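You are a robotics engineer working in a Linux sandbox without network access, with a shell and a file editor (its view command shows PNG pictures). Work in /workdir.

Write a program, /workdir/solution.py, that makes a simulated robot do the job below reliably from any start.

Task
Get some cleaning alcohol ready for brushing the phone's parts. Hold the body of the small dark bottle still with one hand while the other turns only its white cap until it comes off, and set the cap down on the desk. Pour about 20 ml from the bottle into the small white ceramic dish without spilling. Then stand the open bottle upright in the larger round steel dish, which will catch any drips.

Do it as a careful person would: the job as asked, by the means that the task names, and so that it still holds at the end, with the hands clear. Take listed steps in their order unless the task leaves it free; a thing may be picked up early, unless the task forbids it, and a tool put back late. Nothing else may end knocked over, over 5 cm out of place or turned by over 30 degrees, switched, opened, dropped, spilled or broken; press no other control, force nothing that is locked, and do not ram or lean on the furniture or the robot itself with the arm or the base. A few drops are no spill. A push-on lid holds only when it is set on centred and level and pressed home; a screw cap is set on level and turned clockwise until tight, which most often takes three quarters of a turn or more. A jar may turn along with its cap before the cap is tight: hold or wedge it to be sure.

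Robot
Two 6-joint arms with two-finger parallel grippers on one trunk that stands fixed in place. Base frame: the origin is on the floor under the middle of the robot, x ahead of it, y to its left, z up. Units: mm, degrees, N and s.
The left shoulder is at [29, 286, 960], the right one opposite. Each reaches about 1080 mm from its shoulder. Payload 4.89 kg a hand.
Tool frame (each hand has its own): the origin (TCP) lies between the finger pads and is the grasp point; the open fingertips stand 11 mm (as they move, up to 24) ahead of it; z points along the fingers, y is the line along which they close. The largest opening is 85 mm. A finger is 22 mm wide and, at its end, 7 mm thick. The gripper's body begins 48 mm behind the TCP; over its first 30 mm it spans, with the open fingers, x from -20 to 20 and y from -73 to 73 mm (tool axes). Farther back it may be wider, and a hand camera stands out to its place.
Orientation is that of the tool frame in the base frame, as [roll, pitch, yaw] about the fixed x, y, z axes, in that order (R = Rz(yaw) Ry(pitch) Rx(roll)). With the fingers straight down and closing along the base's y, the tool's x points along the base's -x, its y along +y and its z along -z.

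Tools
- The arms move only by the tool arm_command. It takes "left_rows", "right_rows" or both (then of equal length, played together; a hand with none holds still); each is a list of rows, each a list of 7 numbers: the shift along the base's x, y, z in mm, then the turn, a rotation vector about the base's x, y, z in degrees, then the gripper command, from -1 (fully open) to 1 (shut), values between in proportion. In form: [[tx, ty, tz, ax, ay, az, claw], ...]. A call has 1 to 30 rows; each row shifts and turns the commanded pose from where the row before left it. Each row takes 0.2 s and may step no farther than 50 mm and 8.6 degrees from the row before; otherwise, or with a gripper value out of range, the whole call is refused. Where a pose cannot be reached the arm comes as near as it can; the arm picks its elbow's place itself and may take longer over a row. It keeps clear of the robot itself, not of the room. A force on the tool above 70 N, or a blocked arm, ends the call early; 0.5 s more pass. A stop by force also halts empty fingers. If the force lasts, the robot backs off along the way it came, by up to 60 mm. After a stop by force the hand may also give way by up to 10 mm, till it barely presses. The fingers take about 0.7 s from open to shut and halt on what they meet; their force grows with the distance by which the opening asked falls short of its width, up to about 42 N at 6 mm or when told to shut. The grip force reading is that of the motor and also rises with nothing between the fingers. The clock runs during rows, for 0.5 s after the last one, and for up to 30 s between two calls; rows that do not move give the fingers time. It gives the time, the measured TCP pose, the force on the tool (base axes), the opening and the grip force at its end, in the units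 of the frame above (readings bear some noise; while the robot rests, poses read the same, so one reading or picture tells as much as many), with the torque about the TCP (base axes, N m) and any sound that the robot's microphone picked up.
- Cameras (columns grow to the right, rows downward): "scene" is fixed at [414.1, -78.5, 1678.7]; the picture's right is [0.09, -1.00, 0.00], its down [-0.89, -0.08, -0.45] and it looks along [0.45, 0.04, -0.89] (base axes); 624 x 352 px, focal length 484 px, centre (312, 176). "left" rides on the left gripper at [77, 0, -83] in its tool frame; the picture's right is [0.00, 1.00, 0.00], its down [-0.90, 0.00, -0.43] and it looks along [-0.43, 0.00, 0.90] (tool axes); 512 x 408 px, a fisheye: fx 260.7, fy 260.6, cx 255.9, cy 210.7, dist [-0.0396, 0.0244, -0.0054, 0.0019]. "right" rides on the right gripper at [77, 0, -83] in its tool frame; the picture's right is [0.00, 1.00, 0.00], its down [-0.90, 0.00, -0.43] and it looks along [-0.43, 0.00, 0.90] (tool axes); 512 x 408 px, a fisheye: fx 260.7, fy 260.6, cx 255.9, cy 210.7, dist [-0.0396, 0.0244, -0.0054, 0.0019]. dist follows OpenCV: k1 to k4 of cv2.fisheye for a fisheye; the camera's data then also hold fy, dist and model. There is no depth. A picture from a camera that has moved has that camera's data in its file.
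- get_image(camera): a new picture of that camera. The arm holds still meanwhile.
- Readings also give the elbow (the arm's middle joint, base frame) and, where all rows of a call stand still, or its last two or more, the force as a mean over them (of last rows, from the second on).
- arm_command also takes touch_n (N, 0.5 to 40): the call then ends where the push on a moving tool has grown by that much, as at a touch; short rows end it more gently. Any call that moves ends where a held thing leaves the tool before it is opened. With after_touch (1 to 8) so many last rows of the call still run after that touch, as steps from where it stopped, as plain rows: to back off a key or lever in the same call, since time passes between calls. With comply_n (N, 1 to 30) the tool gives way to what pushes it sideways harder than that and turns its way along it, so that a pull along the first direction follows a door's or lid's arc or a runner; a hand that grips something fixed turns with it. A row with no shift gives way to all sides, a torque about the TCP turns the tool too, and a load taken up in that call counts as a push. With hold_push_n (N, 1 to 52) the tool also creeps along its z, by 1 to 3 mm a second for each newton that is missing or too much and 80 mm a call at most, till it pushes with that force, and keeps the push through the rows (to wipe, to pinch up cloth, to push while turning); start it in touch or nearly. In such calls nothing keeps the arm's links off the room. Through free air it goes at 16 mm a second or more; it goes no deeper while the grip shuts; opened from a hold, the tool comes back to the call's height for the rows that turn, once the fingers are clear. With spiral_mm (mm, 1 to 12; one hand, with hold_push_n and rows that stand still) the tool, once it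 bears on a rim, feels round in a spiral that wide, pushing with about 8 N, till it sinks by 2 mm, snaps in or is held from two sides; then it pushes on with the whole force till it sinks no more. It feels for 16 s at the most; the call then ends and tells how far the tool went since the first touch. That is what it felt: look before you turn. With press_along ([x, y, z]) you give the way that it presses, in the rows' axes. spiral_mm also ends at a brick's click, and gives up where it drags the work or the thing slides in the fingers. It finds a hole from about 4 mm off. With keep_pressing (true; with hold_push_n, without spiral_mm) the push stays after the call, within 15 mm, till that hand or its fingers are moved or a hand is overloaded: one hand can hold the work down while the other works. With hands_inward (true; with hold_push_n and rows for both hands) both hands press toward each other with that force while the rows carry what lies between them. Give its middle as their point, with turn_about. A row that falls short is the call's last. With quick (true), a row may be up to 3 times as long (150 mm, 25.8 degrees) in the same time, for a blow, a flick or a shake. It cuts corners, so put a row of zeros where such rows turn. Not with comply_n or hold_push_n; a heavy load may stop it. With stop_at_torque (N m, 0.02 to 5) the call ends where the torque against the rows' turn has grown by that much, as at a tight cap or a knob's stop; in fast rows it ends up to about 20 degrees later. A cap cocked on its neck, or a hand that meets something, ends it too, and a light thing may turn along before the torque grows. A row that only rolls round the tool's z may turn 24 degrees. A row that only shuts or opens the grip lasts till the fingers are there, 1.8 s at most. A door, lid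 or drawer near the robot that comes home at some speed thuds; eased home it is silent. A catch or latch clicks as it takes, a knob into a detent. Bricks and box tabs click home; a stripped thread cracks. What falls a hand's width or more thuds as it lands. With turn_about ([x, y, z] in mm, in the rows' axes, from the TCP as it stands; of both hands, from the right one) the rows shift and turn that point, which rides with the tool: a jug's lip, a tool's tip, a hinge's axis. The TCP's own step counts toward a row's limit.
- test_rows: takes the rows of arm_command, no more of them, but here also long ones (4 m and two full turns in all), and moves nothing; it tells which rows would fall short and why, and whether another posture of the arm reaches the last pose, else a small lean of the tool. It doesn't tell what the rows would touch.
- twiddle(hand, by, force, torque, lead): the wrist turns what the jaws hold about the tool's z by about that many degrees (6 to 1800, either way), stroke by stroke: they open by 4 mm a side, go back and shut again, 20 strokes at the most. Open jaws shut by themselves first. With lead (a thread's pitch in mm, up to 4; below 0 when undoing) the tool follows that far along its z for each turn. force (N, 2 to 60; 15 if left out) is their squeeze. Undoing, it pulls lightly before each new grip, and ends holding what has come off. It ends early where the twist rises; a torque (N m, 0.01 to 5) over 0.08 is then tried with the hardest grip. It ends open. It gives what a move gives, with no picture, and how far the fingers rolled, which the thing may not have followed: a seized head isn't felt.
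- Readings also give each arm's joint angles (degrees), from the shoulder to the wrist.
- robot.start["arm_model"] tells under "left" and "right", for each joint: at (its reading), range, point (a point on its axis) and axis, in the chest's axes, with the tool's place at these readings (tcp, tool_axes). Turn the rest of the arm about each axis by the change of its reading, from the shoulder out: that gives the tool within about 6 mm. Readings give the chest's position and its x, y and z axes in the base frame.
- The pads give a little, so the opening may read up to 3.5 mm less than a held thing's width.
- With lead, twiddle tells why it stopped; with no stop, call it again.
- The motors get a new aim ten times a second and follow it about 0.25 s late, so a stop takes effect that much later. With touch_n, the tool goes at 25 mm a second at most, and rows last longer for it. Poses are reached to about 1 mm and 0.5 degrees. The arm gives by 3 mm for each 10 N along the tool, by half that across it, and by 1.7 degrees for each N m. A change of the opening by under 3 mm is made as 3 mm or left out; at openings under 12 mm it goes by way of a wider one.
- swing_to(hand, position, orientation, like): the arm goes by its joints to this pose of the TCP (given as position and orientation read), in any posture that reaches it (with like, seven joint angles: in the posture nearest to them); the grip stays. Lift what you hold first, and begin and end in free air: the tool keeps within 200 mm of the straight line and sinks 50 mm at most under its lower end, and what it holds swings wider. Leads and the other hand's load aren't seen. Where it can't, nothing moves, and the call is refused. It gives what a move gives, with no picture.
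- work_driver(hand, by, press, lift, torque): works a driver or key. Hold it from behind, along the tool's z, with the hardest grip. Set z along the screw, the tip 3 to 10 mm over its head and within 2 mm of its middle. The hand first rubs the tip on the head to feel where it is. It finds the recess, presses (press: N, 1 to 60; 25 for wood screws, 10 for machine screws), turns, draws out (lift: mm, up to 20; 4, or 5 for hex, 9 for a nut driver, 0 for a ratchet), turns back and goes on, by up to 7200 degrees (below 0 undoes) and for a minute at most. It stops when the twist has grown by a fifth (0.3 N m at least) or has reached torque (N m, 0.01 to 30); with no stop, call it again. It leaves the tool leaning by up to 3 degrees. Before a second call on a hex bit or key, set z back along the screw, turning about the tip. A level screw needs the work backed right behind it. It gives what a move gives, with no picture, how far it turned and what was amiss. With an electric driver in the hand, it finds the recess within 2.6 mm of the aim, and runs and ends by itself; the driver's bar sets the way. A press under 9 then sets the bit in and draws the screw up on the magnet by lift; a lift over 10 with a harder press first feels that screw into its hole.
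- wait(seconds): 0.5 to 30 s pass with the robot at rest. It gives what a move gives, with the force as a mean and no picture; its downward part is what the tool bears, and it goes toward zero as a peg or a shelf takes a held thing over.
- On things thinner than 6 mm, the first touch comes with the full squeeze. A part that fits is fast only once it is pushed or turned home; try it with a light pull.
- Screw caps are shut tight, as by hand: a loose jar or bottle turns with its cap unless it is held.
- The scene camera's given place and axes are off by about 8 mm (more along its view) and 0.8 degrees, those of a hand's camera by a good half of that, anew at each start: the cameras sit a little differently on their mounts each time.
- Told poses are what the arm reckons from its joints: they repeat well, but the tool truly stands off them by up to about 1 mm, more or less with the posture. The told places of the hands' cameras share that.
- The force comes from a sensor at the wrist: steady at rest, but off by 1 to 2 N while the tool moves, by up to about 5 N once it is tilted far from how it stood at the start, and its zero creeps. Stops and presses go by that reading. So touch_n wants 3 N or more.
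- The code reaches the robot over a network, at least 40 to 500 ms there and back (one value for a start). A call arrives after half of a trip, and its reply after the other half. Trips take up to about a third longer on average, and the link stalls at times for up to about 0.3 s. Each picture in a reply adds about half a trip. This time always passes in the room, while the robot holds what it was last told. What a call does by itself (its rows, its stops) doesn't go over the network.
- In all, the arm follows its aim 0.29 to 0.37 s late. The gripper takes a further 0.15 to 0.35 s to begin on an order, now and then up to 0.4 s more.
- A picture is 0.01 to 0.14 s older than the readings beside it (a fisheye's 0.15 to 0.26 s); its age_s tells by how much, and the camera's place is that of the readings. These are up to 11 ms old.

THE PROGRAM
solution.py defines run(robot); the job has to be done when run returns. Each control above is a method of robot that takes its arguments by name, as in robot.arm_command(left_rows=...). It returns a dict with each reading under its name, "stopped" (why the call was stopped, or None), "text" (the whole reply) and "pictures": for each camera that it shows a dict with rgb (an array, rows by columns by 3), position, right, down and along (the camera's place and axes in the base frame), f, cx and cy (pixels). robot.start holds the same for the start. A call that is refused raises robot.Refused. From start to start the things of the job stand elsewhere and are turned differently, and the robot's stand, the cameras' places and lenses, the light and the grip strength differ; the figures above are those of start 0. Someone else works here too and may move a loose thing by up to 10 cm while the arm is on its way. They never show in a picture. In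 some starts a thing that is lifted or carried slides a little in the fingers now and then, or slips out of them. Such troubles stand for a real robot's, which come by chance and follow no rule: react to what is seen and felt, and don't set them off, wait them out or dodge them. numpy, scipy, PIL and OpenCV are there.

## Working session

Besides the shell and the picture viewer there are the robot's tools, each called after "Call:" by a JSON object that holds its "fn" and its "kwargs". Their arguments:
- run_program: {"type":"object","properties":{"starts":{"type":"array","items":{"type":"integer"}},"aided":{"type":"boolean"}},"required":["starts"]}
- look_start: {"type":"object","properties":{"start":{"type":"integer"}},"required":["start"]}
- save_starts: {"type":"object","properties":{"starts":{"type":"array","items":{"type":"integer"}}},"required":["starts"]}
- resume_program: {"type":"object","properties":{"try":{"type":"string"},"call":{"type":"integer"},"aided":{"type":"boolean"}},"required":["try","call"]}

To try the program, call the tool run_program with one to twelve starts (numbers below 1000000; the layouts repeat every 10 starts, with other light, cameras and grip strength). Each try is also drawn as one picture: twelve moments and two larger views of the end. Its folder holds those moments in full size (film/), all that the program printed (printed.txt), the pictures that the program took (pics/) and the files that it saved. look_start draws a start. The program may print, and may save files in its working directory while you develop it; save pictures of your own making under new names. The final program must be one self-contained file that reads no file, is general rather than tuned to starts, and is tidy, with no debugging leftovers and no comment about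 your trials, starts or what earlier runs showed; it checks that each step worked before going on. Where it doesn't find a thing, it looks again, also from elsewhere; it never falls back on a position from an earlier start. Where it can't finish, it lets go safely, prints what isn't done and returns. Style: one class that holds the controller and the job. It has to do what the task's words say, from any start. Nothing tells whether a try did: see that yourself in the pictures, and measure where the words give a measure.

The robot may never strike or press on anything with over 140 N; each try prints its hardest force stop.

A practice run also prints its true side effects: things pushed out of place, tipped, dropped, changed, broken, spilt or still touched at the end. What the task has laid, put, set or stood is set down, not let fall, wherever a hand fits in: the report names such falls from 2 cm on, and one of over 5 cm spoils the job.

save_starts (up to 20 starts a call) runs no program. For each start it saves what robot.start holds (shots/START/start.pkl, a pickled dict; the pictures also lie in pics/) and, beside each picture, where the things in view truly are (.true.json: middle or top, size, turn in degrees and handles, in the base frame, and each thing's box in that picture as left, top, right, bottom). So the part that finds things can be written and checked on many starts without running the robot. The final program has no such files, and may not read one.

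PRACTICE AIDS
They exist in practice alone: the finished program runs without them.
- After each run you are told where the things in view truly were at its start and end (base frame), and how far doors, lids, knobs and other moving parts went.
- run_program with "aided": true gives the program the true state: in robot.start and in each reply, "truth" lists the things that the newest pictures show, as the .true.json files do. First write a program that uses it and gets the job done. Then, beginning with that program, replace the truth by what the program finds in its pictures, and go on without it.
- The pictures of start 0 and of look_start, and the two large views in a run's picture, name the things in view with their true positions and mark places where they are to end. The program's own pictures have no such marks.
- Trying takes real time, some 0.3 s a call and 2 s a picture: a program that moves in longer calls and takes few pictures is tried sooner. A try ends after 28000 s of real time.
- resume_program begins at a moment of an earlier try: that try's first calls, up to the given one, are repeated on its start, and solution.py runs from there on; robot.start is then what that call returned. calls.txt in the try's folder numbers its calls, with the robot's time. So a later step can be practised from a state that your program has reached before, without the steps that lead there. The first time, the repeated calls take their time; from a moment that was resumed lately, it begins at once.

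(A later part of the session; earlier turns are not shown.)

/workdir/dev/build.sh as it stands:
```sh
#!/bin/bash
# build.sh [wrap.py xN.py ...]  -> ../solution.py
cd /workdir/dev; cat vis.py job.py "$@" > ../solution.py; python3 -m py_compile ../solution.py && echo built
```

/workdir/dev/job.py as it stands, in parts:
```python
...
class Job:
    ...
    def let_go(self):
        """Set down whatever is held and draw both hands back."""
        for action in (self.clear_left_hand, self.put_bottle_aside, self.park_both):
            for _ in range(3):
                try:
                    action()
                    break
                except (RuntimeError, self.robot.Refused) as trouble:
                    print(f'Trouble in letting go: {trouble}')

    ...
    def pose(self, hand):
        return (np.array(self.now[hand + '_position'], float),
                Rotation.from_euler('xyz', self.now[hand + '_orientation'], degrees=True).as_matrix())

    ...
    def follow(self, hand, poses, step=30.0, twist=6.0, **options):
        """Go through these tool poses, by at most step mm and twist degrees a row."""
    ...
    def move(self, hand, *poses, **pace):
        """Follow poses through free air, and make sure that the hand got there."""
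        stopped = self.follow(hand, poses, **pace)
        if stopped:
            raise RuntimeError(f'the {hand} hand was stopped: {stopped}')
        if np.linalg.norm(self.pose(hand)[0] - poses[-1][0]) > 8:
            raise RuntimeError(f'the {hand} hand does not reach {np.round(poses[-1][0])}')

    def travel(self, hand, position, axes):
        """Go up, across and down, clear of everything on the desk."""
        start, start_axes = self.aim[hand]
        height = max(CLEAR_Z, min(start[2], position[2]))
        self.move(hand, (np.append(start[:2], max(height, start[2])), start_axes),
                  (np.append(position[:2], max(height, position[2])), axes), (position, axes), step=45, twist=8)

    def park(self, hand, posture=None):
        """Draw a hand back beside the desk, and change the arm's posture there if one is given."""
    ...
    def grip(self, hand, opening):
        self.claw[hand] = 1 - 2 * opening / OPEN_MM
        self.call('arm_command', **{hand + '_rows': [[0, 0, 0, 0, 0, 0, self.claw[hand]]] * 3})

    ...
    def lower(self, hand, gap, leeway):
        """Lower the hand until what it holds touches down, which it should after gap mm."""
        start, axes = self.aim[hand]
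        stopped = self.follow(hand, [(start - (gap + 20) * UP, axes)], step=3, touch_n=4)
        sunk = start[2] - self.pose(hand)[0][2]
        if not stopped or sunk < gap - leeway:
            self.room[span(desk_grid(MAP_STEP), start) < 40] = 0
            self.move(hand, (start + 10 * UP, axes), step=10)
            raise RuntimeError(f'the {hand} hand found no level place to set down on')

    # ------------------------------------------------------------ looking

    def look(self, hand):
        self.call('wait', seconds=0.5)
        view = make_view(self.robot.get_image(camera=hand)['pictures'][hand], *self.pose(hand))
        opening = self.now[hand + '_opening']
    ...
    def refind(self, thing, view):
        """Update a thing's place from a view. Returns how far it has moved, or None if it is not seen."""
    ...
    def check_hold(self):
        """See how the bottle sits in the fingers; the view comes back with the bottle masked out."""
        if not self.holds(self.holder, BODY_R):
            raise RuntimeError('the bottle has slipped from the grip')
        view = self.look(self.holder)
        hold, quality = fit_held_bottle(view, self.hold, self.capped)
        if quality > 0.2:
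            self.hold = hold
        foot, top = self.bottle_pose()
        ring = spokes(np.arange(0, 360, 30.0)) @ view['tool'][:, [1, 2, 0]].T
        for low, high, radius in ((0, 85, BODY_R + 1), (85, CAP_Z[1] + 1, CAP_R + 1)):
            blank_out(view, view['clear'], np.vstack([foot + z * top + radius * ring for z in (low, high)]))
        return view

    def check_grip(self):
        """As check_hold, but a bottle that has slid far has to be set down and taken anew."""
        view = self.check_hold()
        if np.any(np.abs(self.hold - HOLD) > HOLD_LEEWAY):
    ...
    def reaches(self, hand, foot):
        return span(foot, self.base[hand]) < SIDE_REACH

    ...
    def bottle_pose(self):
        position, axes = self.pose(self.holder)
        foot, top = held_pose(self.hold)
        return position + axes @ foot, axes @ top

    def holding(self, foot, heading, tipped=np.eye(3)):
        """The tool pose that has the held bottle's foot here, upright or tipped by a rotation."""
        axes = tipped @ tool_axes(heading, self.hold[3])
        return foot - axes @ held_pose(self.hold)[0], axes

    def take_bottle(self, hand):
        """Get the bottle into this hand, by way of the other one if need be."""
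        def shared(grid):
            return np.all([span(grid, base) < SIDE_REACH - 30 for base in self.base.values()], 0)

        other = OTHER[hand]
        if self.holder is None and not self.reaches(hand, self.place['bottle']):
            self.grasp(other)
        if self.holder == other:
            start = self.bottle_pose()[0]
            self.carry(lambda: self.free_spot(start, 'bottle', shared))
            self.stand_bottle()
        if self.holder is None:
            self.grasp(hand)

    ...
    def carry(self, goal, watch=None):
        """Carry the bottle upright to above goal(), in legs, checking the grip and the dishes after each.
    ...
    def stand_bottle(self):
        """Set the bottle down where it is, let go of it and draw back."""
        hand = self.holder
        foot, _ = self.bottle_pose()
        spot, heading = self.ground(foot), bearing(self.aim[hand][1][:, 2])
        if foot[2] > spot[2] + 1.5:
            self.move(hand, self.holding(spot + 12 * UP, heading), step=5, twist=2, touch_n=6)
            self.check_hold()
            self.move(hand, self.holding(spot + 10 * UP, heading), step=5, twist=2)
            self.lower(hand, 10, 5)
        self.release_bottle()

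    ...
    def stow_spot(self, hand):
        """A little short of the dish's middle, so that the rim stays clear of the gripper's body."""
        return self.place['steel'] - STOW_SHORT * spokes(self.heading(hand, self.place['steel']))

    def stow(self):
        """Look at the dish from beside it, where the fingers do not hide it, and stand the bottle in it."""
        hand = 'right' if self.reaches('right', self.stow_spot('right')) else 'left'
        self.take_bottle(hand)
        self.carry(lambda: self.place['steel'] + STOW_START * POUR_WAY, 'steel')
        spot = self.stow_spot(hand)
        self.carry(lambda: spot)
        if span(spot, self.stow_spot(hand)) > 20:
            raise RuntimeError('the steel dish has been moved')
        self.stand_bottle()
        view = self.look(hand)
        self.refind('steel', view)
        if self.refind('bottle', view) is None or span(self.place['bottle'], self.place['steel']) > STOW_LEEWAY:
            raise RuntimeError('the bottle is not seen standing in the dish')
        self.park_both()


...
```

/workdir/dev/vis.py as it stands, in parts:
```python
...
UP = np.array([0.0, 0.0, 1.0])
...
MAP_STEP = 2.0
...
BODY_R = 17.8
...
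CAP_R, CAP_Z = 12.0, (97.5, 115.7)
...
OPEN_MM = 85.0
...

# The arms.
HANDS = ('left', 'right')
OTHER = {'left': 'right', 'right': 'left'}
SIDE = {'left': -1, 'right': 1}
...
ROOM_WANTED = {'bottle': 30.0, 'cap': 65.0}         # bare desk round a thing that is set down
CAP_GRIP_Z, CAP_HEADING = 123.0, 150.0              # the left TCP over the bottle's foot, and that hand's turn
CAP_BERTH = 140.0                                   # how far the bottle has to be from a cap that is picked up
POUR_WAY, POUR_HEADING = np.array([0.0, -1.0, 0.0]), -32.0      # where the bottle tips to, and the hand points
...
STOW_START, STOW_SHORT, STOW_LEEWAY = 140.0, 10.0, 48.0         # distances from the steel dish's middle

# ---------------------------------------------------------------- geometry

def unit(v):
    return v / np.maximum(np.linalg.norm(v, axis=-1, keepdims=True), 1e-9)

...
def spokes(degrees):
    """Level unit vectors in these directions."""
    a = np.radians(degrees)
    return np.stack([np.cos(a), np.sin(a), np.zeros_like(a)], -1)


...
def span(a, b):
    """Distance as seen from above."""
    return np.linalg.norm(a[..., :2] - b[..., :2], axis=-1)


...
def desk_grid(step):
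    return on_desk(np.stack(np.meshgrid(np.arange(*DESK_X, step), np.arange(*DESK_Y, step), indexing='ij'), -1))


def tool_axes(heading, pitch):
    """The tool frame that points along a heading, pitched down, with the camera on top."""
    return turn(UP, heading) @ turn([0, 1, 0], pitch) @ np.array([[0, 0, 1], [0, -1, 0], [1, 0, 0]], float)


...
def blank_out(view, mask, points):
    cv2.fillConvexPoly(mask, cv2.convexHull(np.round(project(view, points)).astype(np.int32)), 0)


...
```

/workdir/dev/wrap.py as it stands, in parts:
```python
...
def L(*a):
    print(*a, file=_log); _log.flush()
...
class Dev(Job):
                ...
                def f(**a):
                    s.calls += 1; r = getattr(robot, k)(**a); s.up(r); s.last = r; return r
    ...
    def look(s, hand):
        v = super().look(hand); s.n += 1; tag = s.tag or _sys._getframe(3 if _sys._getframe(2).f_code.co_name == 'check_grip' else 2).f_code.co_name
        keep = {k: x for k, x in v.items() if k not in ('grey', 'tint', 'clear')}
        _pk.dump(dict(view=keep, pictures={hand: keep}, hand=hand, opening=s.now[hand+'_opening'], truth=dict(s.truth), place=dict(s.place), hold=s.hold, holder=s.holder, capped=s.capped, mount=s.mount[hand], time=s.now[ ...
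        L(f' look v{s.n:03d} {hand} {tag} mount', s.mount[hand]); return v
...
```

View /workdir/m.png

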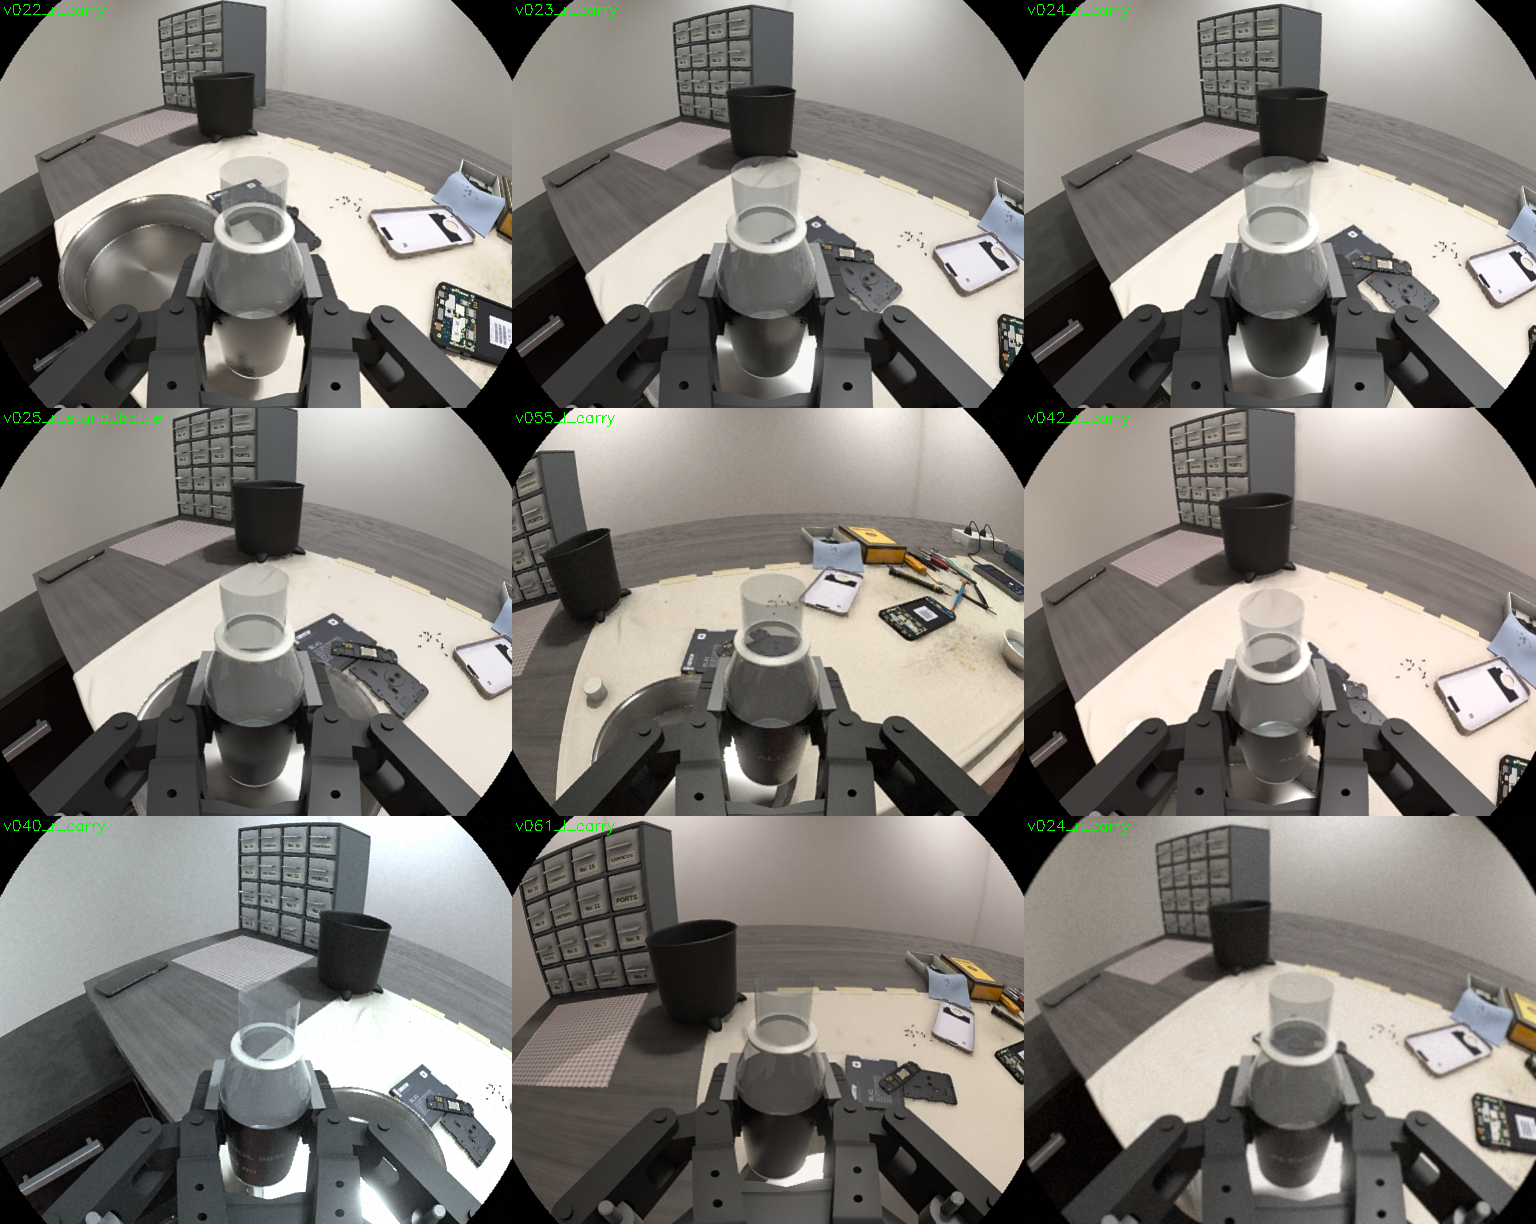

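```bash
cd /workdir/dev; cp job.py job_old3.py; cp vis.py vis_old4.py; python3 - <<'E'
s=open('job.py').read()
a=s[s.index("    def stow(self):"):s.index("        self.stand_bottle()\n        view = self.look(hand)")]
b='''    def watch_dish(self):
        """The carrying hand hides the steel dish from its own camera, so the free hand looks at it."""
        hand = OTHER[self.holder]
        offset, heading, pitch = WATCH
        self.grip(hand, OPEN_MM)
        self.travel(hand, self.place['steel'] + offset * np.array([1, SIDE[hand], 1]),
                    tool_axes(SIDE[hand] * heading, pitch))
        view = self.look(hand)
        self.mask_bottle(view)
        position, axes = self.pose(self.holder)
        blank_out(view, view['clear'], position + HAND_OUTLINE @ axes.T)
        self.refind('steel', view)

    def stow(self):
        """Find the dish from beside it, bring the bottle over it, make sure it is still there, and set down."""
        hand = 'right' if self.reaches('right', self.stow_spot('right')) else 'left'
        self.take_bottle(hand)
        self.park(OTHER[hand], 'side')
        self.carry(lambda: self.place['steel'] + STOW_START * POUR_WAY, 'steel')
        for _ in range(3):
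            spot = self.stow_spot(hand)
            self.carry(lambda: spot)
            self.watch_dish()
            if span(spot, self.stow_spot(hand)) < 20:
                break
        else:
            raise RuntimeError('the steel dish does not stay in its place')
'''
s=s.replace(a,b)
a='''            self.hold = hold
        foot, top = self.bottle_pose()
        ring = spokes(np.arange(0, 360, 30.0)) @ view['tool'][:, [1, 2, 0]].T
        for low, high, radius in ((0, 85, BODY_R + 1), (85, CAP_Z[1] + 1, CAP_R + 1)):
            blank_out(view, view['clear'], np.vstack([foot + z * top + radius * ring for z in (low, high)]))
        return view
'''
b='''            self.hold = hold
        self.mask_bottle(view)
        return view

    def mask_bottle(self, view):
        foot, top = self.bottle_pose()
        ring = spokes(np.arange(0, 360, 30.0)) @ self.pose(self.holder)[1][:, [1, 2, 0]].T
        for low, high, radius in ((0, 85, BODY_R + 1), (85, CAP_Z[1] + 1, CAP_R + 1)):
            blank_out(view, view['clear'], np.vstack([foot + z * top + radius * ring for z in (low, high)]))
'''
assert s.count(a)==1
s=s.replace(a,b)
a="(self.clear_left_hand, self.put_bottle_aside, self.park_both)"
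assert s.count(a)==1
s=s.replace(a,"(self.clear_left_hand, self.park_both, self.put_bottle_aside, self.park_both)")
open('job.py','w').write(s)
s=open('vis.py').read()
a="\n# The arms.\n"
b='''# Corners of a hull round a gripper that holds the bottle (tool axes).
HAND_OUTLINE = np.array([(x * i, y * j, z) for x, y, z in ((12, 27, 22), (20, 55, -50), (40, 45, -160))
                         for i in (1, -1) for j in (1, -1)], float)

# The arms.
'''
assert s.count(a)==1
s=s.replace(a,b)
a="\n\n\n# ---------------------------------------------------------------- geometry"
s=s.replace(a,"\nWATCH = ((-80, -300, 210), 70, 25)                  # the right hand's outlook from that dish; the left one mirrors it"+a)
open('vis.py','w').write(s)
s=open('wrap.py').read()
s=s.replace("capped=s.capped, mount","capped=s.capped, poses={h: s.pose(h) for h in HANDS}, mount")
open('wrap.py','w').write(s)
E
cat > x5.py <<'E'
# pretend that the steel dish is moved after the last look from beside it
def _shift(s, thing, lo, hi):
    rng = np.random.default_rng(int(s.now['time'] * 1000) + len(thing)); d = spokes(rng.uniform(0, 360)) * rng.uniform(lo, hi)
    s.place[thing] = s.place[thing] + d; L('NUDGE', thing, d[:2])
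_ca = Dev.carry
def _carry(s, goal, watch=None):
    _ca(s, goal, watch)
    if watch == 'steel' and not hasattr(s, 'late'):
        s.late = 1; _shift(s, watch, 25, 100)
Dev.carry = _carry
E
./build.sh wrap.py x5.py; grep -n "HAND_OUTLINE\|WATCH" vis.py; for s in 141 144 146 148 130 132 133 135 137 149; do echo -n "$s: "; grep -n -B6 "NUDGE steel" ../runs/022_start$s/log.txt | grep "#" | tail -1 | cut -c1-100; done
```

```text
built
53:HAND_OUTLINE = np.array([(x * i, y * j, z) for x, y, z in ((12, 27, 22), (20, 55, -50), (40, 45, -160))
91:WATCH = ((-80, -300, 210), 70, 25)                  # the right hand's outlook from that dish; the left one mirrors it
141: 270-#212 t317 move/carry arm_c l [878.5 182.1 821.7] [180.  -79.7  25.6] F [-4.9  4.2  0.4] o 34.4 3
144: 186-#142 t223 move/carry arm_c r [810.7  51.4 824.4] [179.7 -76.4  40.2] F [-0.3  1.7  2.3] o 33.1 3
146: 178-#134 t258 move/carry arm_c r [773.3  88.6 838. ] [-177.9  -79.2   37.9] F [1.2 1.4 0.8] o 33.9 3
148: 262-#199 t308 move/carry arm_c l [823.3 143.7 822.2] [178.  -80.1  31.9] F [-1.5 -0.1 -0.8] o 33.9 3
130: 238-#174 t326 move/carry arm_c r [824.8  42.5 840.5] [179.3 -78.5  40.7] F [1.7 0.4 1.7] o 33.7 36.9
132: 233-#173 t287 move/carry arm_c r [823.1 109.4 843.7] [179.6 -74.2  40.1] F [ 0.8  0.8 -0.5] o 33.3 3
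133: 216-#154 t290 move/carry arm_c r [876.4 -73.3 822.9] [-179.2  -76.9   39.3] F [-0.1 -0.9 -1.8] o 33.
135: 169-#125 t240 move/carry arm_c r [780.5  97.6 842.6] [-179.8  -72.6   39.8] F [ 2.   0.8 -1.6] o 33.
137: 249-#198 t400 move/carry arm_c l [866.1 201.2 841.6] [179.1 -79.1  32. ] F [-2.6 -2.9  1.9] o 34.1 4
149: 186-#137 t233 move/carry arm_c r [817.5  97.3 822.8] [-179.   -79.6   39.1] F [ 1.8 -0.8  0.3] o 34.
```

Call:
{"fn": "run_program", "kwargs": {"starts": [141,144,146,148,150,153], "aided": true}}

```text
start 141: the program ran to its end; ended at 258 s after 164 calls; force stops 0; side effects: none; picture: runs/023_start141/film.png
truly, at the start (base frame, mm): alcohol bottle middle [860.0, -130.0, 806.0], turned 110.0 degrees; small wash dish middle [839.0, -331.0, 765.0], turned -82.0 degrees; steel parts dish middle [879.0, 324.0, 771.0], turned -174.0 degrees; bottle cap middle [860.0, -130.0, 857.0], turned 110.0 degrees
truly, at the end (base frame, mm): alcohol bottle middle [866.0, 323.0, 820.0], turned 138.0 degrees; small wash dish middle [839.0, -331.0, 765.0], turned -82.0 degrees; steel parts dish middle [879.0, 324.0, 771.0], turned -174.0 degrees
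truly, parts that move: curved tweezers leg turns from 0 (shut) to 6 (open) degrees: -0 at the start, -0 to -0 on the way, -0 at the end; charger switch slides from 0 (shut) to 14 (open) mm: 0 at the start, 0 to 0 on the way, 0 at the end; screwdriver swivel turns from 0 (shut) to 360 (open) degrees: 0 at the start, 0 to 0 on the way, 0 at the end; straight tweezers leg turns from 0 (shut) to 8 (open) degrees: -0 at the start, -0 to -0 on the way, -0 at the end; long volume key slides from 0 (shut) to 1 (open) mm: -0 at the start, -0 to -0 on the way, -0 at the end; phone power key slides from 0 (shut) to 1 (open) mm: -0 at the start, -0 to -0 on the way, -0 at the end; broad tweezers leg turns from 0 (shut) to 4 (open) degrees: -0 at the start, -0 to -0 on the way, -0 at the end
By the level in the bottle, 19.2 ml are poured.
The open bottle stands in the steel dish.

start 144: the program ran to its end; ended at 487 s after 331 calls; force stops 0; side effects: none; picture: runs/023_start144/film.png
truly, at the start (base frame, mm): alcohol bottle middle [818.0, -46.0, 806.0], turned -2.0 degrees; small wash dish middle [837.0, -354.0, 765.0], turned 84.0 degrees; steel parts dish middle [810.0, 191.0, 771.0], turned -72.0 degrees; bottle cap middle [818.0, -46.0, 857.0], turned -2.0 degrees
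truly, at the end (base frame, mm): alcohol bottle middle [780.0, 70.0, 806.0], turned 19.0 degrees; small wash dish middle [837.0, -354.0, 765.0], turned 84.0 degrees; steel parts dish middle [810.0, 191.0, 771.0], turned -72.0 degrees; bottle cap middle [807.0, 322.0, 759.0], turned 176.0 degrees; new phone battery middle [850.0, -600.0, 753.0], turned -78.0 degrees
truly, parts that move: curved tweezers leg turns from 0 (shut) to 6 (open) degrees: -0 at the start, -0 to -0 on the way, -0 at the end; screwdriver swivel turns from 0 (shut) to 360 (open) degrees: 0 at the start, 0 to 0 on the way, 0 at the end; long volume key slides from 0 (shut) to 1 (open) mm: -0 at the start, -0 to -0 on the way, -0 at the end; straight tweezers leg turns from 0 (shut) to 8 (open) degrees: -0 at the start, -0 to -0 on the way, -0 at the end; phone power key slides from 0 (shut) to 1 (open) mm: -0 at the start, -0 to -0 on the way, -0 at the end; charger switch slides from 0 (shut) to 14 (open) mm: 0 at the start, 0 to 0 on the way, 0 at the end; broad tweezers leg turns from 0 (shut) to 4 (open) degrees: -0 at the start, -0 to -0 on the way, -0 at the end
By the level in the bottle, 20.4 ml are poured.
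Trouble in standing the bottle in the steel dish: the left hand does not reach [659. 464. 960.]
Trouble in standing the bottle in the steel dish: the left hand does not reach [733. 490. 960.]
Trouble in standing the bottle in the steel dish: the left hand does not reach [734. 490. 960.]
Trouble in standing the bottle in the steel dish: the left hand does not reach [731. 491. 960.]
Trouble in standing the bottle in the steel dish: the left hand does not reach [732. 490. 960.]
Trouble in standing the bottle in the steel dish: the left hand does not reach [732. 490. 960.]
Not done: standing the bottle in the steel dish

start 146: the program ran to its end; ended at 360 s after 218 calls; force stops 0; side effects: parts dish was pushed out of place; alcohol bottle is still touched; picture: runs/023_start146/film.png
truly, at the start (base frame, mm): alcohol bottle middle [826.0, -62.0, 806.0], turned -102.0 degrees; small wash dish middle [796.0, -291.0, 765.0], turned -112.0 degrees; steel parts dish middle [774.0, 224.0, 771.0], turned 7.0 degrees; bottle cap middle [826.0, -62.0, 857.0], turned -102.0 degrees; metal spudger middle [931.0, -280.0, 754.0], turned -158.0 degrees
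truly, at the end (base frame, mm): alcohol bottle middle [746.0, 100.0, 827.0], turned -96.0 degrees; small wash dish middle [796.0, -291.0, 765.0], turned -112.0 degrees; steel parts dish middle [788.0, 134.0, 785.0], turned 10.0 degrees; bottle cap middle [772.0, 47.0, 759.0], turned 78.0 degrees; black board cover middle [904.0, 130.0, 752.0], turned 159.0 degrees; speaker module middle [921.0, 166.0, 757.0], turned 26.0 degrees; old phone battery middle [920.0, 200.0, 753.0], turned -16.0 degrees; long volume key middle [869.0, -65.0, 754.0], slid to -0.0 (shut 0.0, open 1.0); phone power key middle [871.0, -80.0, 754.0], slid to -0.0 (shut 0.0, open 1.0); opened phone middle [912.0, -107.0, 753.0], turned -82.0 degrees; white back cover middle [1018.0, -4.0, 754.0], turned 136.0 degrees; precision screwdriver middle [994.0, -193.0, 757.0], turned -144.0 degrees; screwdriver swivel middle [1050.0, -152.0, 758.0], turned to 0.0 degrees (shut 0.0, open 360.0); blue wiping cloth middle [1126.0, -66.0, 770.0], its own corners [[1103.0, 0.0, 751.0], [1066.0, -97.0, 751.0], [1155.0, -133.0, 782.0], [1189.0, -37.0, 782.0]], 94% lying open; blue double brush middle [938.0, -253.0, 759.0], turned -63.0 degrees; metal spudger middle [931.0, -280.0, 754.0], turned -158.0 degrees
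truly, parts that move: curved tweezers leg turns from 0 (shut) to 6 (open) degrees: -0 at the start, -0 to -0 on the way, -0 at the end; charger switch slides from 0 (shut) to 14 (open) mm: 0 at the start, 0 to 0 on the way, 0 at the end; screwdriver swivel turns from 0 (shut) to 360 (open) degrees: 0 at the start, 0 to 0 on the way, 0 at the end; phone power key slides from 0 (shut) to 1 (open) mm: -0 at the start, -0 to -0 on the way, -0 at the end; straight tweezers leg turns from 0 (shut) to 8 (open) degrees: -0 at the start, -0 to -0 on the way, -0 at the end; long volume key slides from 0 (shut) to 1 (open) mm: -0 at the start, -0 to -0 on the way, -0 at the end; broad tweezers leg turns from 0 (shut) to 4 (open) degrees: -0 at the start, -0 to -0 on the way, -0 at the end
ch as was asked; the commanded pose now lies on the row's line, as far along as the tool got
Trouble in standing the bottle in the steel dish: the right hand was stopped: stopped in row 3 (right hand): the force on the tool changed by as much as was asked; the commanded pose now lies on the row's line, as far along as the tool got
Trouble in letting go: the right hand was stopped: stopped in row 3 (right hand): the force on the tool changed by as much as was asked; the commanded pose now lies on the row's line, as far along as the tool got
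Trouble in letting go: the right hand was stopped: stopped in row 3 (right hand): the force on the tool changed by as much as was asked; the commanded pose now lies on the row's line, as far along as the tool got
Trouble in letting go: the right hand was stopped: stopped in row 3 (right hand): the force on the tool changed by as much as was asked; the commanded pose now lies on the row's line, as far along as the tool got
Trouble in standing the bottle in the steel dish: the right hand was stopped: stopped in row 3 (right hand): the force on the tool changed by as much as was asked; the commanded pose now lies on the row's line, as far along as the tool got
Trouble in letting go: the right hand was stopped: stopped in row 3 (right hand): the force on the tool changed by as much as was asked; the commanded pose now lies on the row's line, as far along as the tool got
Trouble in letting go: the right hand was stopped: stopped in row 3 (right hand): the force on the tool changed by as much as was asked; the commanded pose now lies on the row's line, as far along as the tool got
Trouble in letting go: the right hand was stopped: stopped in row 3 (right hand): the force on the tool changed by as much as was asked; the commanded pose now lies on the row's line, as far along as the tool got
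Trouble in standing the bottle in the steel dish: the right hand was stopped: stopped in row 3 (right hand): the force on the tool changed by as much as was asked; the commanded pose now lies on the row's line, as far along as the tool got
Trouble in letting go: the right hand was stopped: stopped in row 6 (right hand): the force on the tool changed by as much as was asked; the commanded pose now lies on the row's line, as far along as the tool got
Trouble in letting go: the right hand found no level place to set down on
Trouble in letting go: the right hand found no level place to set down on
Not done: standing the bottle in the steel dish

start 148: the program ran to its end; ended at 258 s after 160 calls; force stops 0; side effects: none; picture: runs/023_start148/film.png
truly, at the start (base frame, mm): alcohol bottle middle [770.0, 90.0, 806.0], turned -60.0 degrees; small wash dish middle [817.0, -170.0, 765.0], turned -164.0 degrees; steel parts dish middle [825.0, 283.0, 771.0], turned -104.0 degrees; bottle cap middle [770.0, 90.0, 857.0], turned -60.0 degrees; metal spudger middle [981.0, -230.0, 754.0], turned -158.0 degrees
truly, at the end (base frame, mm): alcohol bottle middle [818.0, 320.0, 820.0], turned -46.0 degrees; small wash dish middle [817.0, -170.0, 765.0], turned -164.0 degrees; steel parts dish middle [825.0, 320.0, 771.0], turned -94.0 degrees; new phone battery middle [850.0, -600.0, 753.0], turned -78.0 degrees; bottle cap middle [925.0, 392.0, 759.0], turned 121.0 degrees
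truly, parts that move: curved tweezers leg turns from 0 (shut) to 6 (open) degrees: -0 at the start, -0 to -0 on the way, -0 at the end; screwdriver swivel turns from 0 (shut) to 360 (open) degrees: 0 at the start, 0 to 0 on the way, 0 at the end; long volume key slides from 0 (shut) to 1 (open) mm: -0 at the start, -0 to -0 on the way, -0 at the end; phone power key slides from 0 (shut) to 1 (open) mm: -0 at the start, -0 to -0 on the way, -0 at the end; straight tweezers leg turns from 0 (shut) to 8 (open) degrees: -0 at the start, -0 to -0 on the way, -0 at the end
By the level in the bottle, 21.0 ml are poured.
The open bottle stands in the steel dish.

start 150: the program ran to its end; ended at 570 s after 326 calls; force stops 0; side effects: none; picture: runs/023_start150/film.png
truly, at the start (base frame, mm): alcohol bottle middle [841.0, -53.0, 806.0], turned 113.0 degrees; small wash dish middle [782.0, -264.0, 765.0], turned -15.0 degrees; steel parts dish middle [825.0, 181.0, 771.0], turned 18.0 degrees; bottle cap middle [841.0, -53.0, 857.0], turned 113.0 degrees
truly, at the end (base frame, mm): alcohol bottle middle [850.0, 58.0, 806.0], turned 118.0 degrees; small wash dish middle [782.0, -264.0, 765.0], turned -15.0 degrees; steel parts dish middle [825.0, 181.0, 771.0], turned 18.0 degrees
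truly, parts that move: curved tweezers leg turns from 0 (shut) to 6 (open) degrees: -0 at the start, -0 to -0 on the way, -0 at the end; screwdriver swivel turns from 0 (shut) to 360 (open) degrees: 0 at the start, 0 to 0 on the way, 0 at the end; long volume key slides from 0 (shut) to 1 (open) mm: -0 at the start, -0 to -0 on the way, -0 at the end; charger switch slides from 0 (shut) to 14 (open) mm: 0 at the start, 0 to 0 on the way, 0 at the end; phone power key slides from 0 (shut) to 1 (open) mm: -0 at the start, -0 to -0 on the way, -0 at the end
By the level in the bottle, 20.0 ml are poured.
Trouble in standing the bottle in the steel dish: the left hand does not reach [802. 475. 960.]
Trouble in standing the bottle in the steel dish: the left hand does not reach [742. 479. 960.]
Trouble in standing the bottle in the steel dish: the left hand does not reach [744. 479. 960.]
Trouble in standing the bottle in the steel dish: the left hand does not reach [747. 479. 960.]
Trouble in standing the bottle in the steel dish: the left hand does not reach [748. 479. 960.]
Trouble in standing the bottle in the steel dish: the left hand does not reach [749. 478. 960.]
Not done: standing the bottle in the steel dish

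start 153: the program ran to its end; ended at 366 s after 220 calls; force stops 0; side effects: parts dish was pushed out of place; alcohol bottle is still touched; picture: runs/023_start153/film.png
truly, at the start (base frame, mm): alcohol bottle middle [841.0, -153.0, 806.0], turned -39.0 degrees; small wash dish middle [858.0, -343.0, 765.0], turned 96.0 degrees; steel parts dish middle [871.0, 64.0, 771.0], turned 112.0 degrees; bottle cap middle [841.0, -153.0, 857.0], turned -39.0 degrees
truly, at the end (base frame, mm): alcohol bottle middle [871.0, -126.0, 822.0], turned -36.0 degrees; small wash dish middle [858.0, -343.0, 765.0], turned 96.0 degrees; steel parts dish middle [909.0, -92.0, 789.0], turned 88.0 degrees; opened phone middle [1012.0, -157.0, 753.0], turned -82.0 degrees; black board cover middle [1004.0, 81.0, 752.0], turned 159.0 degrees; blue double brush middle [1038.0, -302.0, 759.0], turned -63.0 degrees; precision screwdriver middle [1094.0, -243.0, 757.0], turned -144.0 degrees; white back cover middle [1118.0, -54.0, 754.0], turned 136.0 degrees; metal spudger middle [1031.0, -330.0, 754.0], turned -158.0 degrees; speaker module middle [1021.0, 116.0, 757.0], turned 26.0 degrees; screwdriver swivel middle [1150.0, -202.0, 758.0], turned to 0.0 degrees (shut 0.0, open 360.0); curved tweezers leg middle [1031.0, -379.0, 756.0], turned to -0.0 degrees (shut 0.0, open 6.0); curved tweezers middle [1022.0, -380.0, 758.0], turned 138.0 degrees; bottle cap middle [869.0, 188.0, 759.0], turned 145.0 degrees; old phone battery middle [1020.0, 150.0, 753.0], turned -16.0 degrees; flat wooden brush middle [1162.0, -316.0, 754.0], turned -7.0 degrees
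truly, parts that move: curved tweezers leg turns from 0 (shut) to 6 (open) degrees: -0 at the start, -0 to -0 on the way, -0 at the end; screwdriver swivel turns from 0 (shut) to 360 (open) degrees: 0 at the start, 0 to 0 on the way, 0 at the end; straight tweezers leg turns from 0 (shut) to 8 (open) degrees: -0 at the start, -0 to -0 on the way, -0 at the end; long volume key slides from 0 (shut) to 1 (open) mm: -0 at the start, -0 to -0 on the way, -0 at the end; phone power key slides from 0 (shut) to 1 (open) mm: -0 at the start, -0 to -0 on the way, -0 at the end; charger switch slides from 0 (shut) to 14 (open) mm: 0 at the start, 0 to 0 on the way, 0 at the end; broad tweezers leg turns from 0 (shut) to 4 (open) degrees: -0 at the start, -0 to -0 on the way, -0 at the end
ch as was asked; the commanded pose now lies on the row's line, as far along as the tool got
Trouble in standing the bottle in the steel dish: the right hand was stopped: stopped in row 2 (right hand): the force on the tool changed by as much as was asked; the commanded pose now lies on the row's line, as far along as the tool got
Trouble in letting go: the right hand was stopped: stopped in row 2 (right hand): the force on the tool changed by as much as was asked; the commanded pose now lies on the row's line, as far along as the tool got
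Trouble in letting go: the right hand was stopped: stopped in row 2 (right hand): the force on the tool changed by as much as was asked; the commanded pose now lies on the row's line, as far along as the tool got
Trouble in letting go: the right hand was stopped: stopped in row 2 (right hand): the force on the tool changed by as much as was asked; the commanded pose now lies on the row's line, as far along as the tool got
Trouble in standing the bottle in the steel dish: the right hand was stopped: stopped in row 2 (right hand): the force on the tool changed by as much as was asked; the commanded pose now lies on the row's line, as far along as the tool got
Trouble in letting go: the right hand was stopped: stopped in row 2 (right hand): the force on the tool changed by as much as was asked; the commanded pose now lies on the row's line, as far along as the tool got
Trouble in letting go: the right hand was stopped: stopped in row 2 (right hand): the force on the tool changed by as much as was asked; the commanded pose now lies on the row's line, as far along as the tool got
Trouble in letting go: the right hand was stopped: stopped in row 2 (right hand): the force on the tool changed by as much as was asked; the commanded pose now lies on the row's line, as far along as the tool got
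Trouble in standing the bottle in the steel dish: the right hand was stopped: stopped in row 2 (right hand): the force on the tool changed by as much as was asked; the commanded pose now lies on the row's line, as far along as the tool got
Trouble in letting go: the right hand found no level place to set down on
Trouble in letting go: the right hand found no level place to set down on
Trouble in letting go: the right hand was stopped: stopped in row 2 (right hand): the force on the tool changed by as much as was asked; the commanded pose now lies on the row's line, as far along as the tool got
Not done: standing the bottle in the steel dish
```

```bash
cd /workdir; cp dev/final_clean.py solution.py; for s in 146 153 148; do echo "=== $s"; grep -v "scrap board\|held \|TEXT" runs/023_start$s/log.txt | grep -B3 -A26 "NUDGE steel" | cut -c1-190; done; echo; grep -B6 -m1 "LET GO" runs/023_start150/log.txt | cut -c1-400; grep -l "MOVED steel" runs/02[3]*/log.txt
```

```text
=== 146
#100 t204 move/carry arm_c r [774.4  90.5 840. ] [-179.6  -79.2   39.8] F [1.6 1.3 0.8] o 33.9 37.1 q [ 22  52   0  75  26 -72  -4]  
 look v028 right carry mount [ 1.1 -3.4 -2.2]
   fit steel [772.4 227.8] 0.52 err [-1.6  3.8]
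NUDGE steel [47.8 39.3]
#103 t209 move/carry arm_c r [796.  178.7 863. ] [-179.5  -79.2   38.9] F [ 1.9  0.2 -0.2] o 33.9 36.7 q [ 28  59   0  57  15 -79  -2]  
 look v029 right carry mount [ 1.1 -3.4 -2.2]
   fit steel [817.  262.1] 0.13 err [43.  38.1]
   locate steel 1 [783.9 261.1] 0.21 err [ 9.9 37.1]
#106 t214 move/carry arm_c r [814.8 263.5 863.6] [-179.5  -79.1   41.7] F [1.9 0.7 0.4] o 33.9 36.8 q [ 32  72   0  30   1 -80  -2]  
 look v030 right carry mount [ 1.1 -3.4 -2.2]
   fit steel [823.6 277.4] 0.06 err [49.6 53.4]
   locate steel 1 None 0.00 
#109 t219 watch_dish/stow arm_c l [ 589.9  400.1 1020.1] [-179.9  -55.2   -0.2] F [ 0.6 -1.  -0.4] o 85.1 0.1 q [-20   0   0 112 -15 -73 -12]  
#110 t221 move/travel arm_c l [697.9 519.2 975.7] [177.6 -61.8 -47.6] F [-0.2 -0.5  0.6] o 85.1 0.2 q [-41  45   0  72 -67 -28 -92]  
LET GO Traceback (most recent call last):
  File "solution.py", line 1119, in watch_dish
    self.travel(hand, self.place['steel'] + offset * np.array([1, SIDE[hand], 1]),
    ~~~~~~~~~~~^^^^^^^^^^^^^^^^^^^^^^^^^^^^^^^^^^^^^^^^^^^^^^^^^^^^^^^^^^^^^^^^^^^
                tool_axes(SIDE[hand] * heading, pitch))
                ^^^^^^^^^^^^^^^^^^^^^^^^^^^^^^^^^^^^^^^
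  File "solution.py", line 592, in travel
    self.move(hand, (np.append(start[:2], max(height, start[2])), start_axes),
    ~~~~~~~~~^^^^^^^^^^^^^^^^^^^^^^^^^^^^^^^^^^^^^^^^^^^^^^^^^^^^^^^^^^^^^^^^^
              (np.append(position[:2], max(height, position[2])), axes), (position, axes), step=45, twist=8)
              ^^^^^^^^^^^^^^^^^^^^^^^^^^^^^^^^^^^^^^^^^^^^^^^^^^^^^^^^^^^^^^^^^^^^^^^^^^^^^^^^^^^^^^^^^^^^^^
  File "solution.py", line 586, in move
    raise RuntimeError(f'the {hand} hand does not reach {np.round(poses[-1][0])}')
RuntimeError: the left hand does not reach [740. 567. 960.]

#111 t224 move/travel arm_c l [ 589.7  399.5 1020.2] [-179.7  -55.3   -0.2] F [ 0.5 -1.1 -1.1] o 85.1 0.0 q [-20   0   0 112 -14 -74 -12]  
=== 153
   fit ceramic [ 857.  -343.9] 0.00 err [-1.  -0.9]
   locate ceramic 1 None 0.00 
   fit steel [870.8  60.6] 0.56 err [-0.2 -3.4]
NUDGE steel [47.8 39.3]
#103 t209 move/carry arm_c r [892.9   8.7 863.6] [-179.7  -79.4   27.1] F [0.5 1.  1.8] o 34.4 33.9 q [ 16  57   0  60  17 -79  -2]  
 look v029 right carry mount [ 3.3  2.7 -6.4]
   fit steel [917.2  92.8] 0.14 err [46.2 28.8]
   locate steel 1 [882.2 179.1] 0.21 err [ 11.2 115.1]
#106 t214 move/carry arm_c r [910.3  94.7 863.3] [-177.4  -79.6   28.7] F [0.  1.1 1.6] o 34.4 33.5 q [ 21  67   0  42   8 -80  -1]  
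 look v030 right carry mount [ 3.3  2.7 -6.4]
   fit steel [931.   90.7] 0.09 err [60.  26.7]
   locate steel 1 [875.4 194. ] 0.18 err [  4.4 130. ]
#109 t219 watch_dish/stow arm_c l [ 589.9  400.1 1019.8] [179.9 -54.9   0.2] F [ 0.1 -2.9  0.6] o 85.2 0.0 q [-20   0   0 112 -15 -74 -12]  
#110 t221 move/travel arm_c l [800.5 398.  968.5] [179.2 -63.7 -58.1] F [ 0.2 -0.7 -0.2] o 85.2 0.1 q [-26  57   0  48 -66 -27 -80]  
LET GO Traceback (most recent call last):
  File "solution.py", line 1119, in watch_dish
    self.travel(hand, self.place['steel'] + offset * np.array([1, SIDE[hand], 1]),
    ~~~~~~~~~~~^^^^^^^^^^^^^^^^^^^^^^^^^^^^^^^^^^^^^^^^^^^^^^^^^^^^^^^^^^^^^^^^^^^
                tool_axes(SIDE[hand] * heading, pitch))
                ^^^^^^^^^^^^^^^^^^^^^^^^^^^^^^^^^^^^^^^
  File "solution.py", line 592, in travel
    self.move(hand, (np.append(start[:2], max(height, start[2])), start_axes),
    ~~~~~~~~~^^^^^^^^^^^^^^^^^^^^^^^^^^^^^^^^^^^^^^^^^^^^^^^^^^^^^^^^^^^^^^^^^
              (np.append(position[:2], max(height, position[2])), axes), (position, axes), step=45, twist=8)
              ^^^^^^^^^^^^^^^^^^^^^^^^^^^^^^^^^^^^^^^^^^^^^^^^^^^^^^^^^^^^^^^^^^^^^^^^^^^^^^^^^^^^^^^^^^^^^^
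  File "solution.py", line 586, in move
    raise RuntimeError(f'the {hand} hand does not reach {np.round(poses[-1][0])}')
RuntimeError: the left hand does not reach [839. 400. 960.]

#111 t224 move/travel arm_c l [ 590.3  400.2 1019.5] [179.9 -55.2  -0.2] F [ 0.5 -2.3 -0.2] o 85.2 0.1 q [-21   0   0 112 -15 -73 -12]  
=== 148
   fit ceramic [ 818.1 -169.9] 0.00 err [1.1 0.1]
   locate ceramic 1 None 0.00 
   fit steel [823.8 283.4] 0.58 err [-1.2  0.4]
NUDGE steel [47.6 58.4]
MOVED steel parts dish [825.0, 283.0, 771.0] [825.0, 320.0, 771.0] call 129 t 216.0
#129 t216 move/carry arm_c l [842.5 230.8 821.9] [179.8 -79.3 -13.3] F [-1.3 -3.1 -0.1] o 33.9 37.0 q [  0  46   0  92  37 -77  -2]  
 look v036 left carry mount [-0.8 -1.9  4.7]
   fit steel [861.1 350. ] 0.19 err [36.1 30. ]
   locate steel 1 [959.1 315.9] 0.22 err [134.1  -4.1]
#132 t220 move/carry arm_c l [858.5 320.3 862.3] [-179.4  -79.4   -7.7] F [-1.1 -0.8 -1.1] o 33.9 36.7 q [ -6  42   0  91  33 -77  -3]  
 look v037 left carry mount [-0.8 -1.9  4.7]
   fit steel [868.1 345.3] 0.09 err [43.1 25.3]
   locate steel 1 None 0.00 
#135 t224 move/carry arm_c l [863.5 343.4 862.4] [-179.4  -79.4   -6.1] F [-1.1 -0.7 -1. ] o 33.9 36.9 q [ -8  42   0  91  32 -77  -3]  
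 look v038 left carry mount [-0.8 -1.9  4.7]
   fit steel [881.6 329.6] 0.08 err [56.6  9.6]
   locate steel 1 None 0.00 
#138 t226 watch_dish/stow arm_c r [ 589.4 -399.8 1019.8] [179.4 -54.8   0.6] F [-1.4 -1.1  0.7] o 84.8 0.1 q [-20   0   0 112 -15 -74 -12]  
#139 t230 move/travel arm_c r [791.1  42.7 959.9] [179.3 -64.8  70.5] F [-3.2 -0.9  0.6] o 84.8 0.1 q [ 10  60   0  35 -38 -39 -36]  
 look v039 right stow mount [ 0.3 -0.7 -0.9]
   fit steel [878.  335.5] 0.18 err [53.  15.5]
   locate steel 1 [826.6 318.2] 0.64 err [ 1.6 -1.8]
#142 t233 move/carry arm_c l [819.1 319.6 862. ] [-179.4  -79.3   -7.9] F [-0.9 -0.3 -1. ] o 33.9 37.1 q [ -7  38   0  99  36 -76  -3]  
 look v040 left carry mount [-0.8 -1.9  4.7]
   fit steel [829.9 325.5] 0.06 err [4.9 5.5]
   locate steel 1 [858.4 204.1] 0.16 err [  33.4 -115.9]
#145 t236 watch_dish/stow arm_c r [791.2  42.3 959.6] [179.3 -64.9  70.5] F [-2.9 -1.7  0.7] o 84.8 0.0 q [ 10  60   0  35 -37 -39 -36]  
#146 t238 move/travel arm_c r [746.6  18.5 959.2] [179.2 -64.9  70.5] F [-2.2 -0.9  0.8] o 84.8 0.2 q [  9  51   0  54 -30 -38 -37]  
 look v041 right stow mount [ 0.3 -0.7 -0.9]
   fit steel [827.5 318.5] 0.62 err [ 2.5 -1.5]

 look v031 right carry mount [ 1.2 -5.3  1.9]
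   held [-1.3  0.1 -0.5 10.2] 0.70 tilt 0.3 err [ 0.1 -1.2 -1.4] true tilt 0
   fit steel [895.2 184.5] 0.03 err [70.2  3.5]
   locate steel 1 [837.9 256.4] 0.18 err [12.9 75.4]
#112 t215 watch_dish/stow arm_c l [ 590.2  399.9 1019.4] [-179.9  -55.    -0.2] F [ 0.2 -1.3  0.1] o 85.2 0.1 q [-20   0   0 112 -15 -73 -12]  
#113 t218 move/travel arm_c l [758.  458.5 972.1] [177.8 -62.9 -52.8] F [-0.7 -0.6  1.7] o 85.2 0.1 q [-33  51   0  59 -66 -27 -85]  
LET GO Traceback (most recent call last):
runs/023_start146/log.txt
runs/023_start148/log.txt
runs/023_start153/log.txt
```

```bash
cd /workdir; ls runs/023_*/v*_stow.pkl runs/023_*/v*watch*.pkl 2>/dev/null | head -30
```

```text
runs/023_start141/v040_r_stow.pkl
runs/023_start141/v042_r_stow.pkl
runs/023_start148/v039_r_stow.pkl
runs/023_start148/v041_r_stow.pkl
```

```bash
cd /workdir/dev; python3 - <<'E'
s=open('job.py').read()
def rep(a,b):
    global s
    assert s.count(a)==1,a
    s=s.replace(a,b)
rep('''        offset, heading, pitch = WATCH
        self.grip(hand, OPEN_MM)
        self.travel(hand, self.place['steel'] + offset * np.array([1, SIDE[hand], 1]),
                    tool_axes(SIDE[hand] * heading, pitch))
''','''        (x, aside, z), heading, pitch = WATCH[hand]
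        self.grip(hand, OPEN_MM)
        self.travel(hand, np.array([x, self.place['steel'][1] + aside, z]), tool_axes(heading, pitch))
''')
rep("        self.park(OTHER[hand], 'side')\n","        self.park(OTHER[hand], 'top' if hand == 'right' else 'side')\n")
rep('''        if not stopped or sunk < gap - leeway:
            self.room[span(desk_grid(MAP_STEP), start) < 40] = 0
            self.move(hand, (start + 10 * UP, axes), step=10)
            raise RuntimeError(f'the {hand} hand found no level place to set down on')
''','''        if not stopped or sunk < gap - leeway:
            self.shun(hand)

    def shun(self, hand):
        """Rise clear of whatever is in the way of setting down, and keep off that place from now on."""
        position, axes = self.pose(hand)
        self.room[span(desk_grid(MAP_STEP), position) < SHUN_MM] = 0
        self.move(hand, (position + 60 * UP, axes), step=10)
        raise RuntimeError(f'the {hand} hand found no level place to set down on')
''')
rep('''            self.move(hand, self.holding(spot + 12 * UP, heading), step=5, twist=2, touch_n=6)
''','''            if self.follow(hand, [self.holding(spot + 12 * UP, heading)], step=5, twist=2, touch_n=6):
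                self.shun(hand)
''')
open('job.py','w').write(s)
s=open('vis.py').read()
rep("WATCH = ((-80, -300, 210), 70, 25)                  # the right hand's outlook from that dish; the left one mirrors it",
"# Where a free hand looks at the steel dish from: position (y is from the dish), heading and pitch.\nWATCH = {'left': ((780, 230, 970), 180, 90), 'right': ((740, -300, 960), 70, 25)}")
rep("CAP_GRIP_Z, CAP_HEADING =","SHUN_MM = 70.0                                      # how far to keep from where a setting down was blocked\nCAP_GRIP_Z, CAP_HEADING =")
open('vis.py','w').write(s)
s=open('x5.py').read()
rep("s.late = 1; _shift(s, watch, 25, 100)","s.late = 1; _shift(s, watch, 25, 100); p, a = s.aim[s.holder]; f = s.bottle_pose()[0]\n        s.move(s.holder, (p + (805 - f[2]) * UP, a)); s.clearance = lambda way, c=s.clearance: max(c(way), 55) if s.late == 1 else c(way)")
rep("default_rng(int(s.now['time'] * 1000) + len(thing))","default_rng(int(s.now['time'] * 1000) + int(s.place[thing][0] * 1000))")
s+='''
_wd = Dev.watch_dish
def _watch(s):
    s.late = 2; _wd(s)
Dev.watch_dish = _watch
'''
open('x5.py','w').write(s)
E
./build.sh wrap.py x5.py
```

```text
built
```

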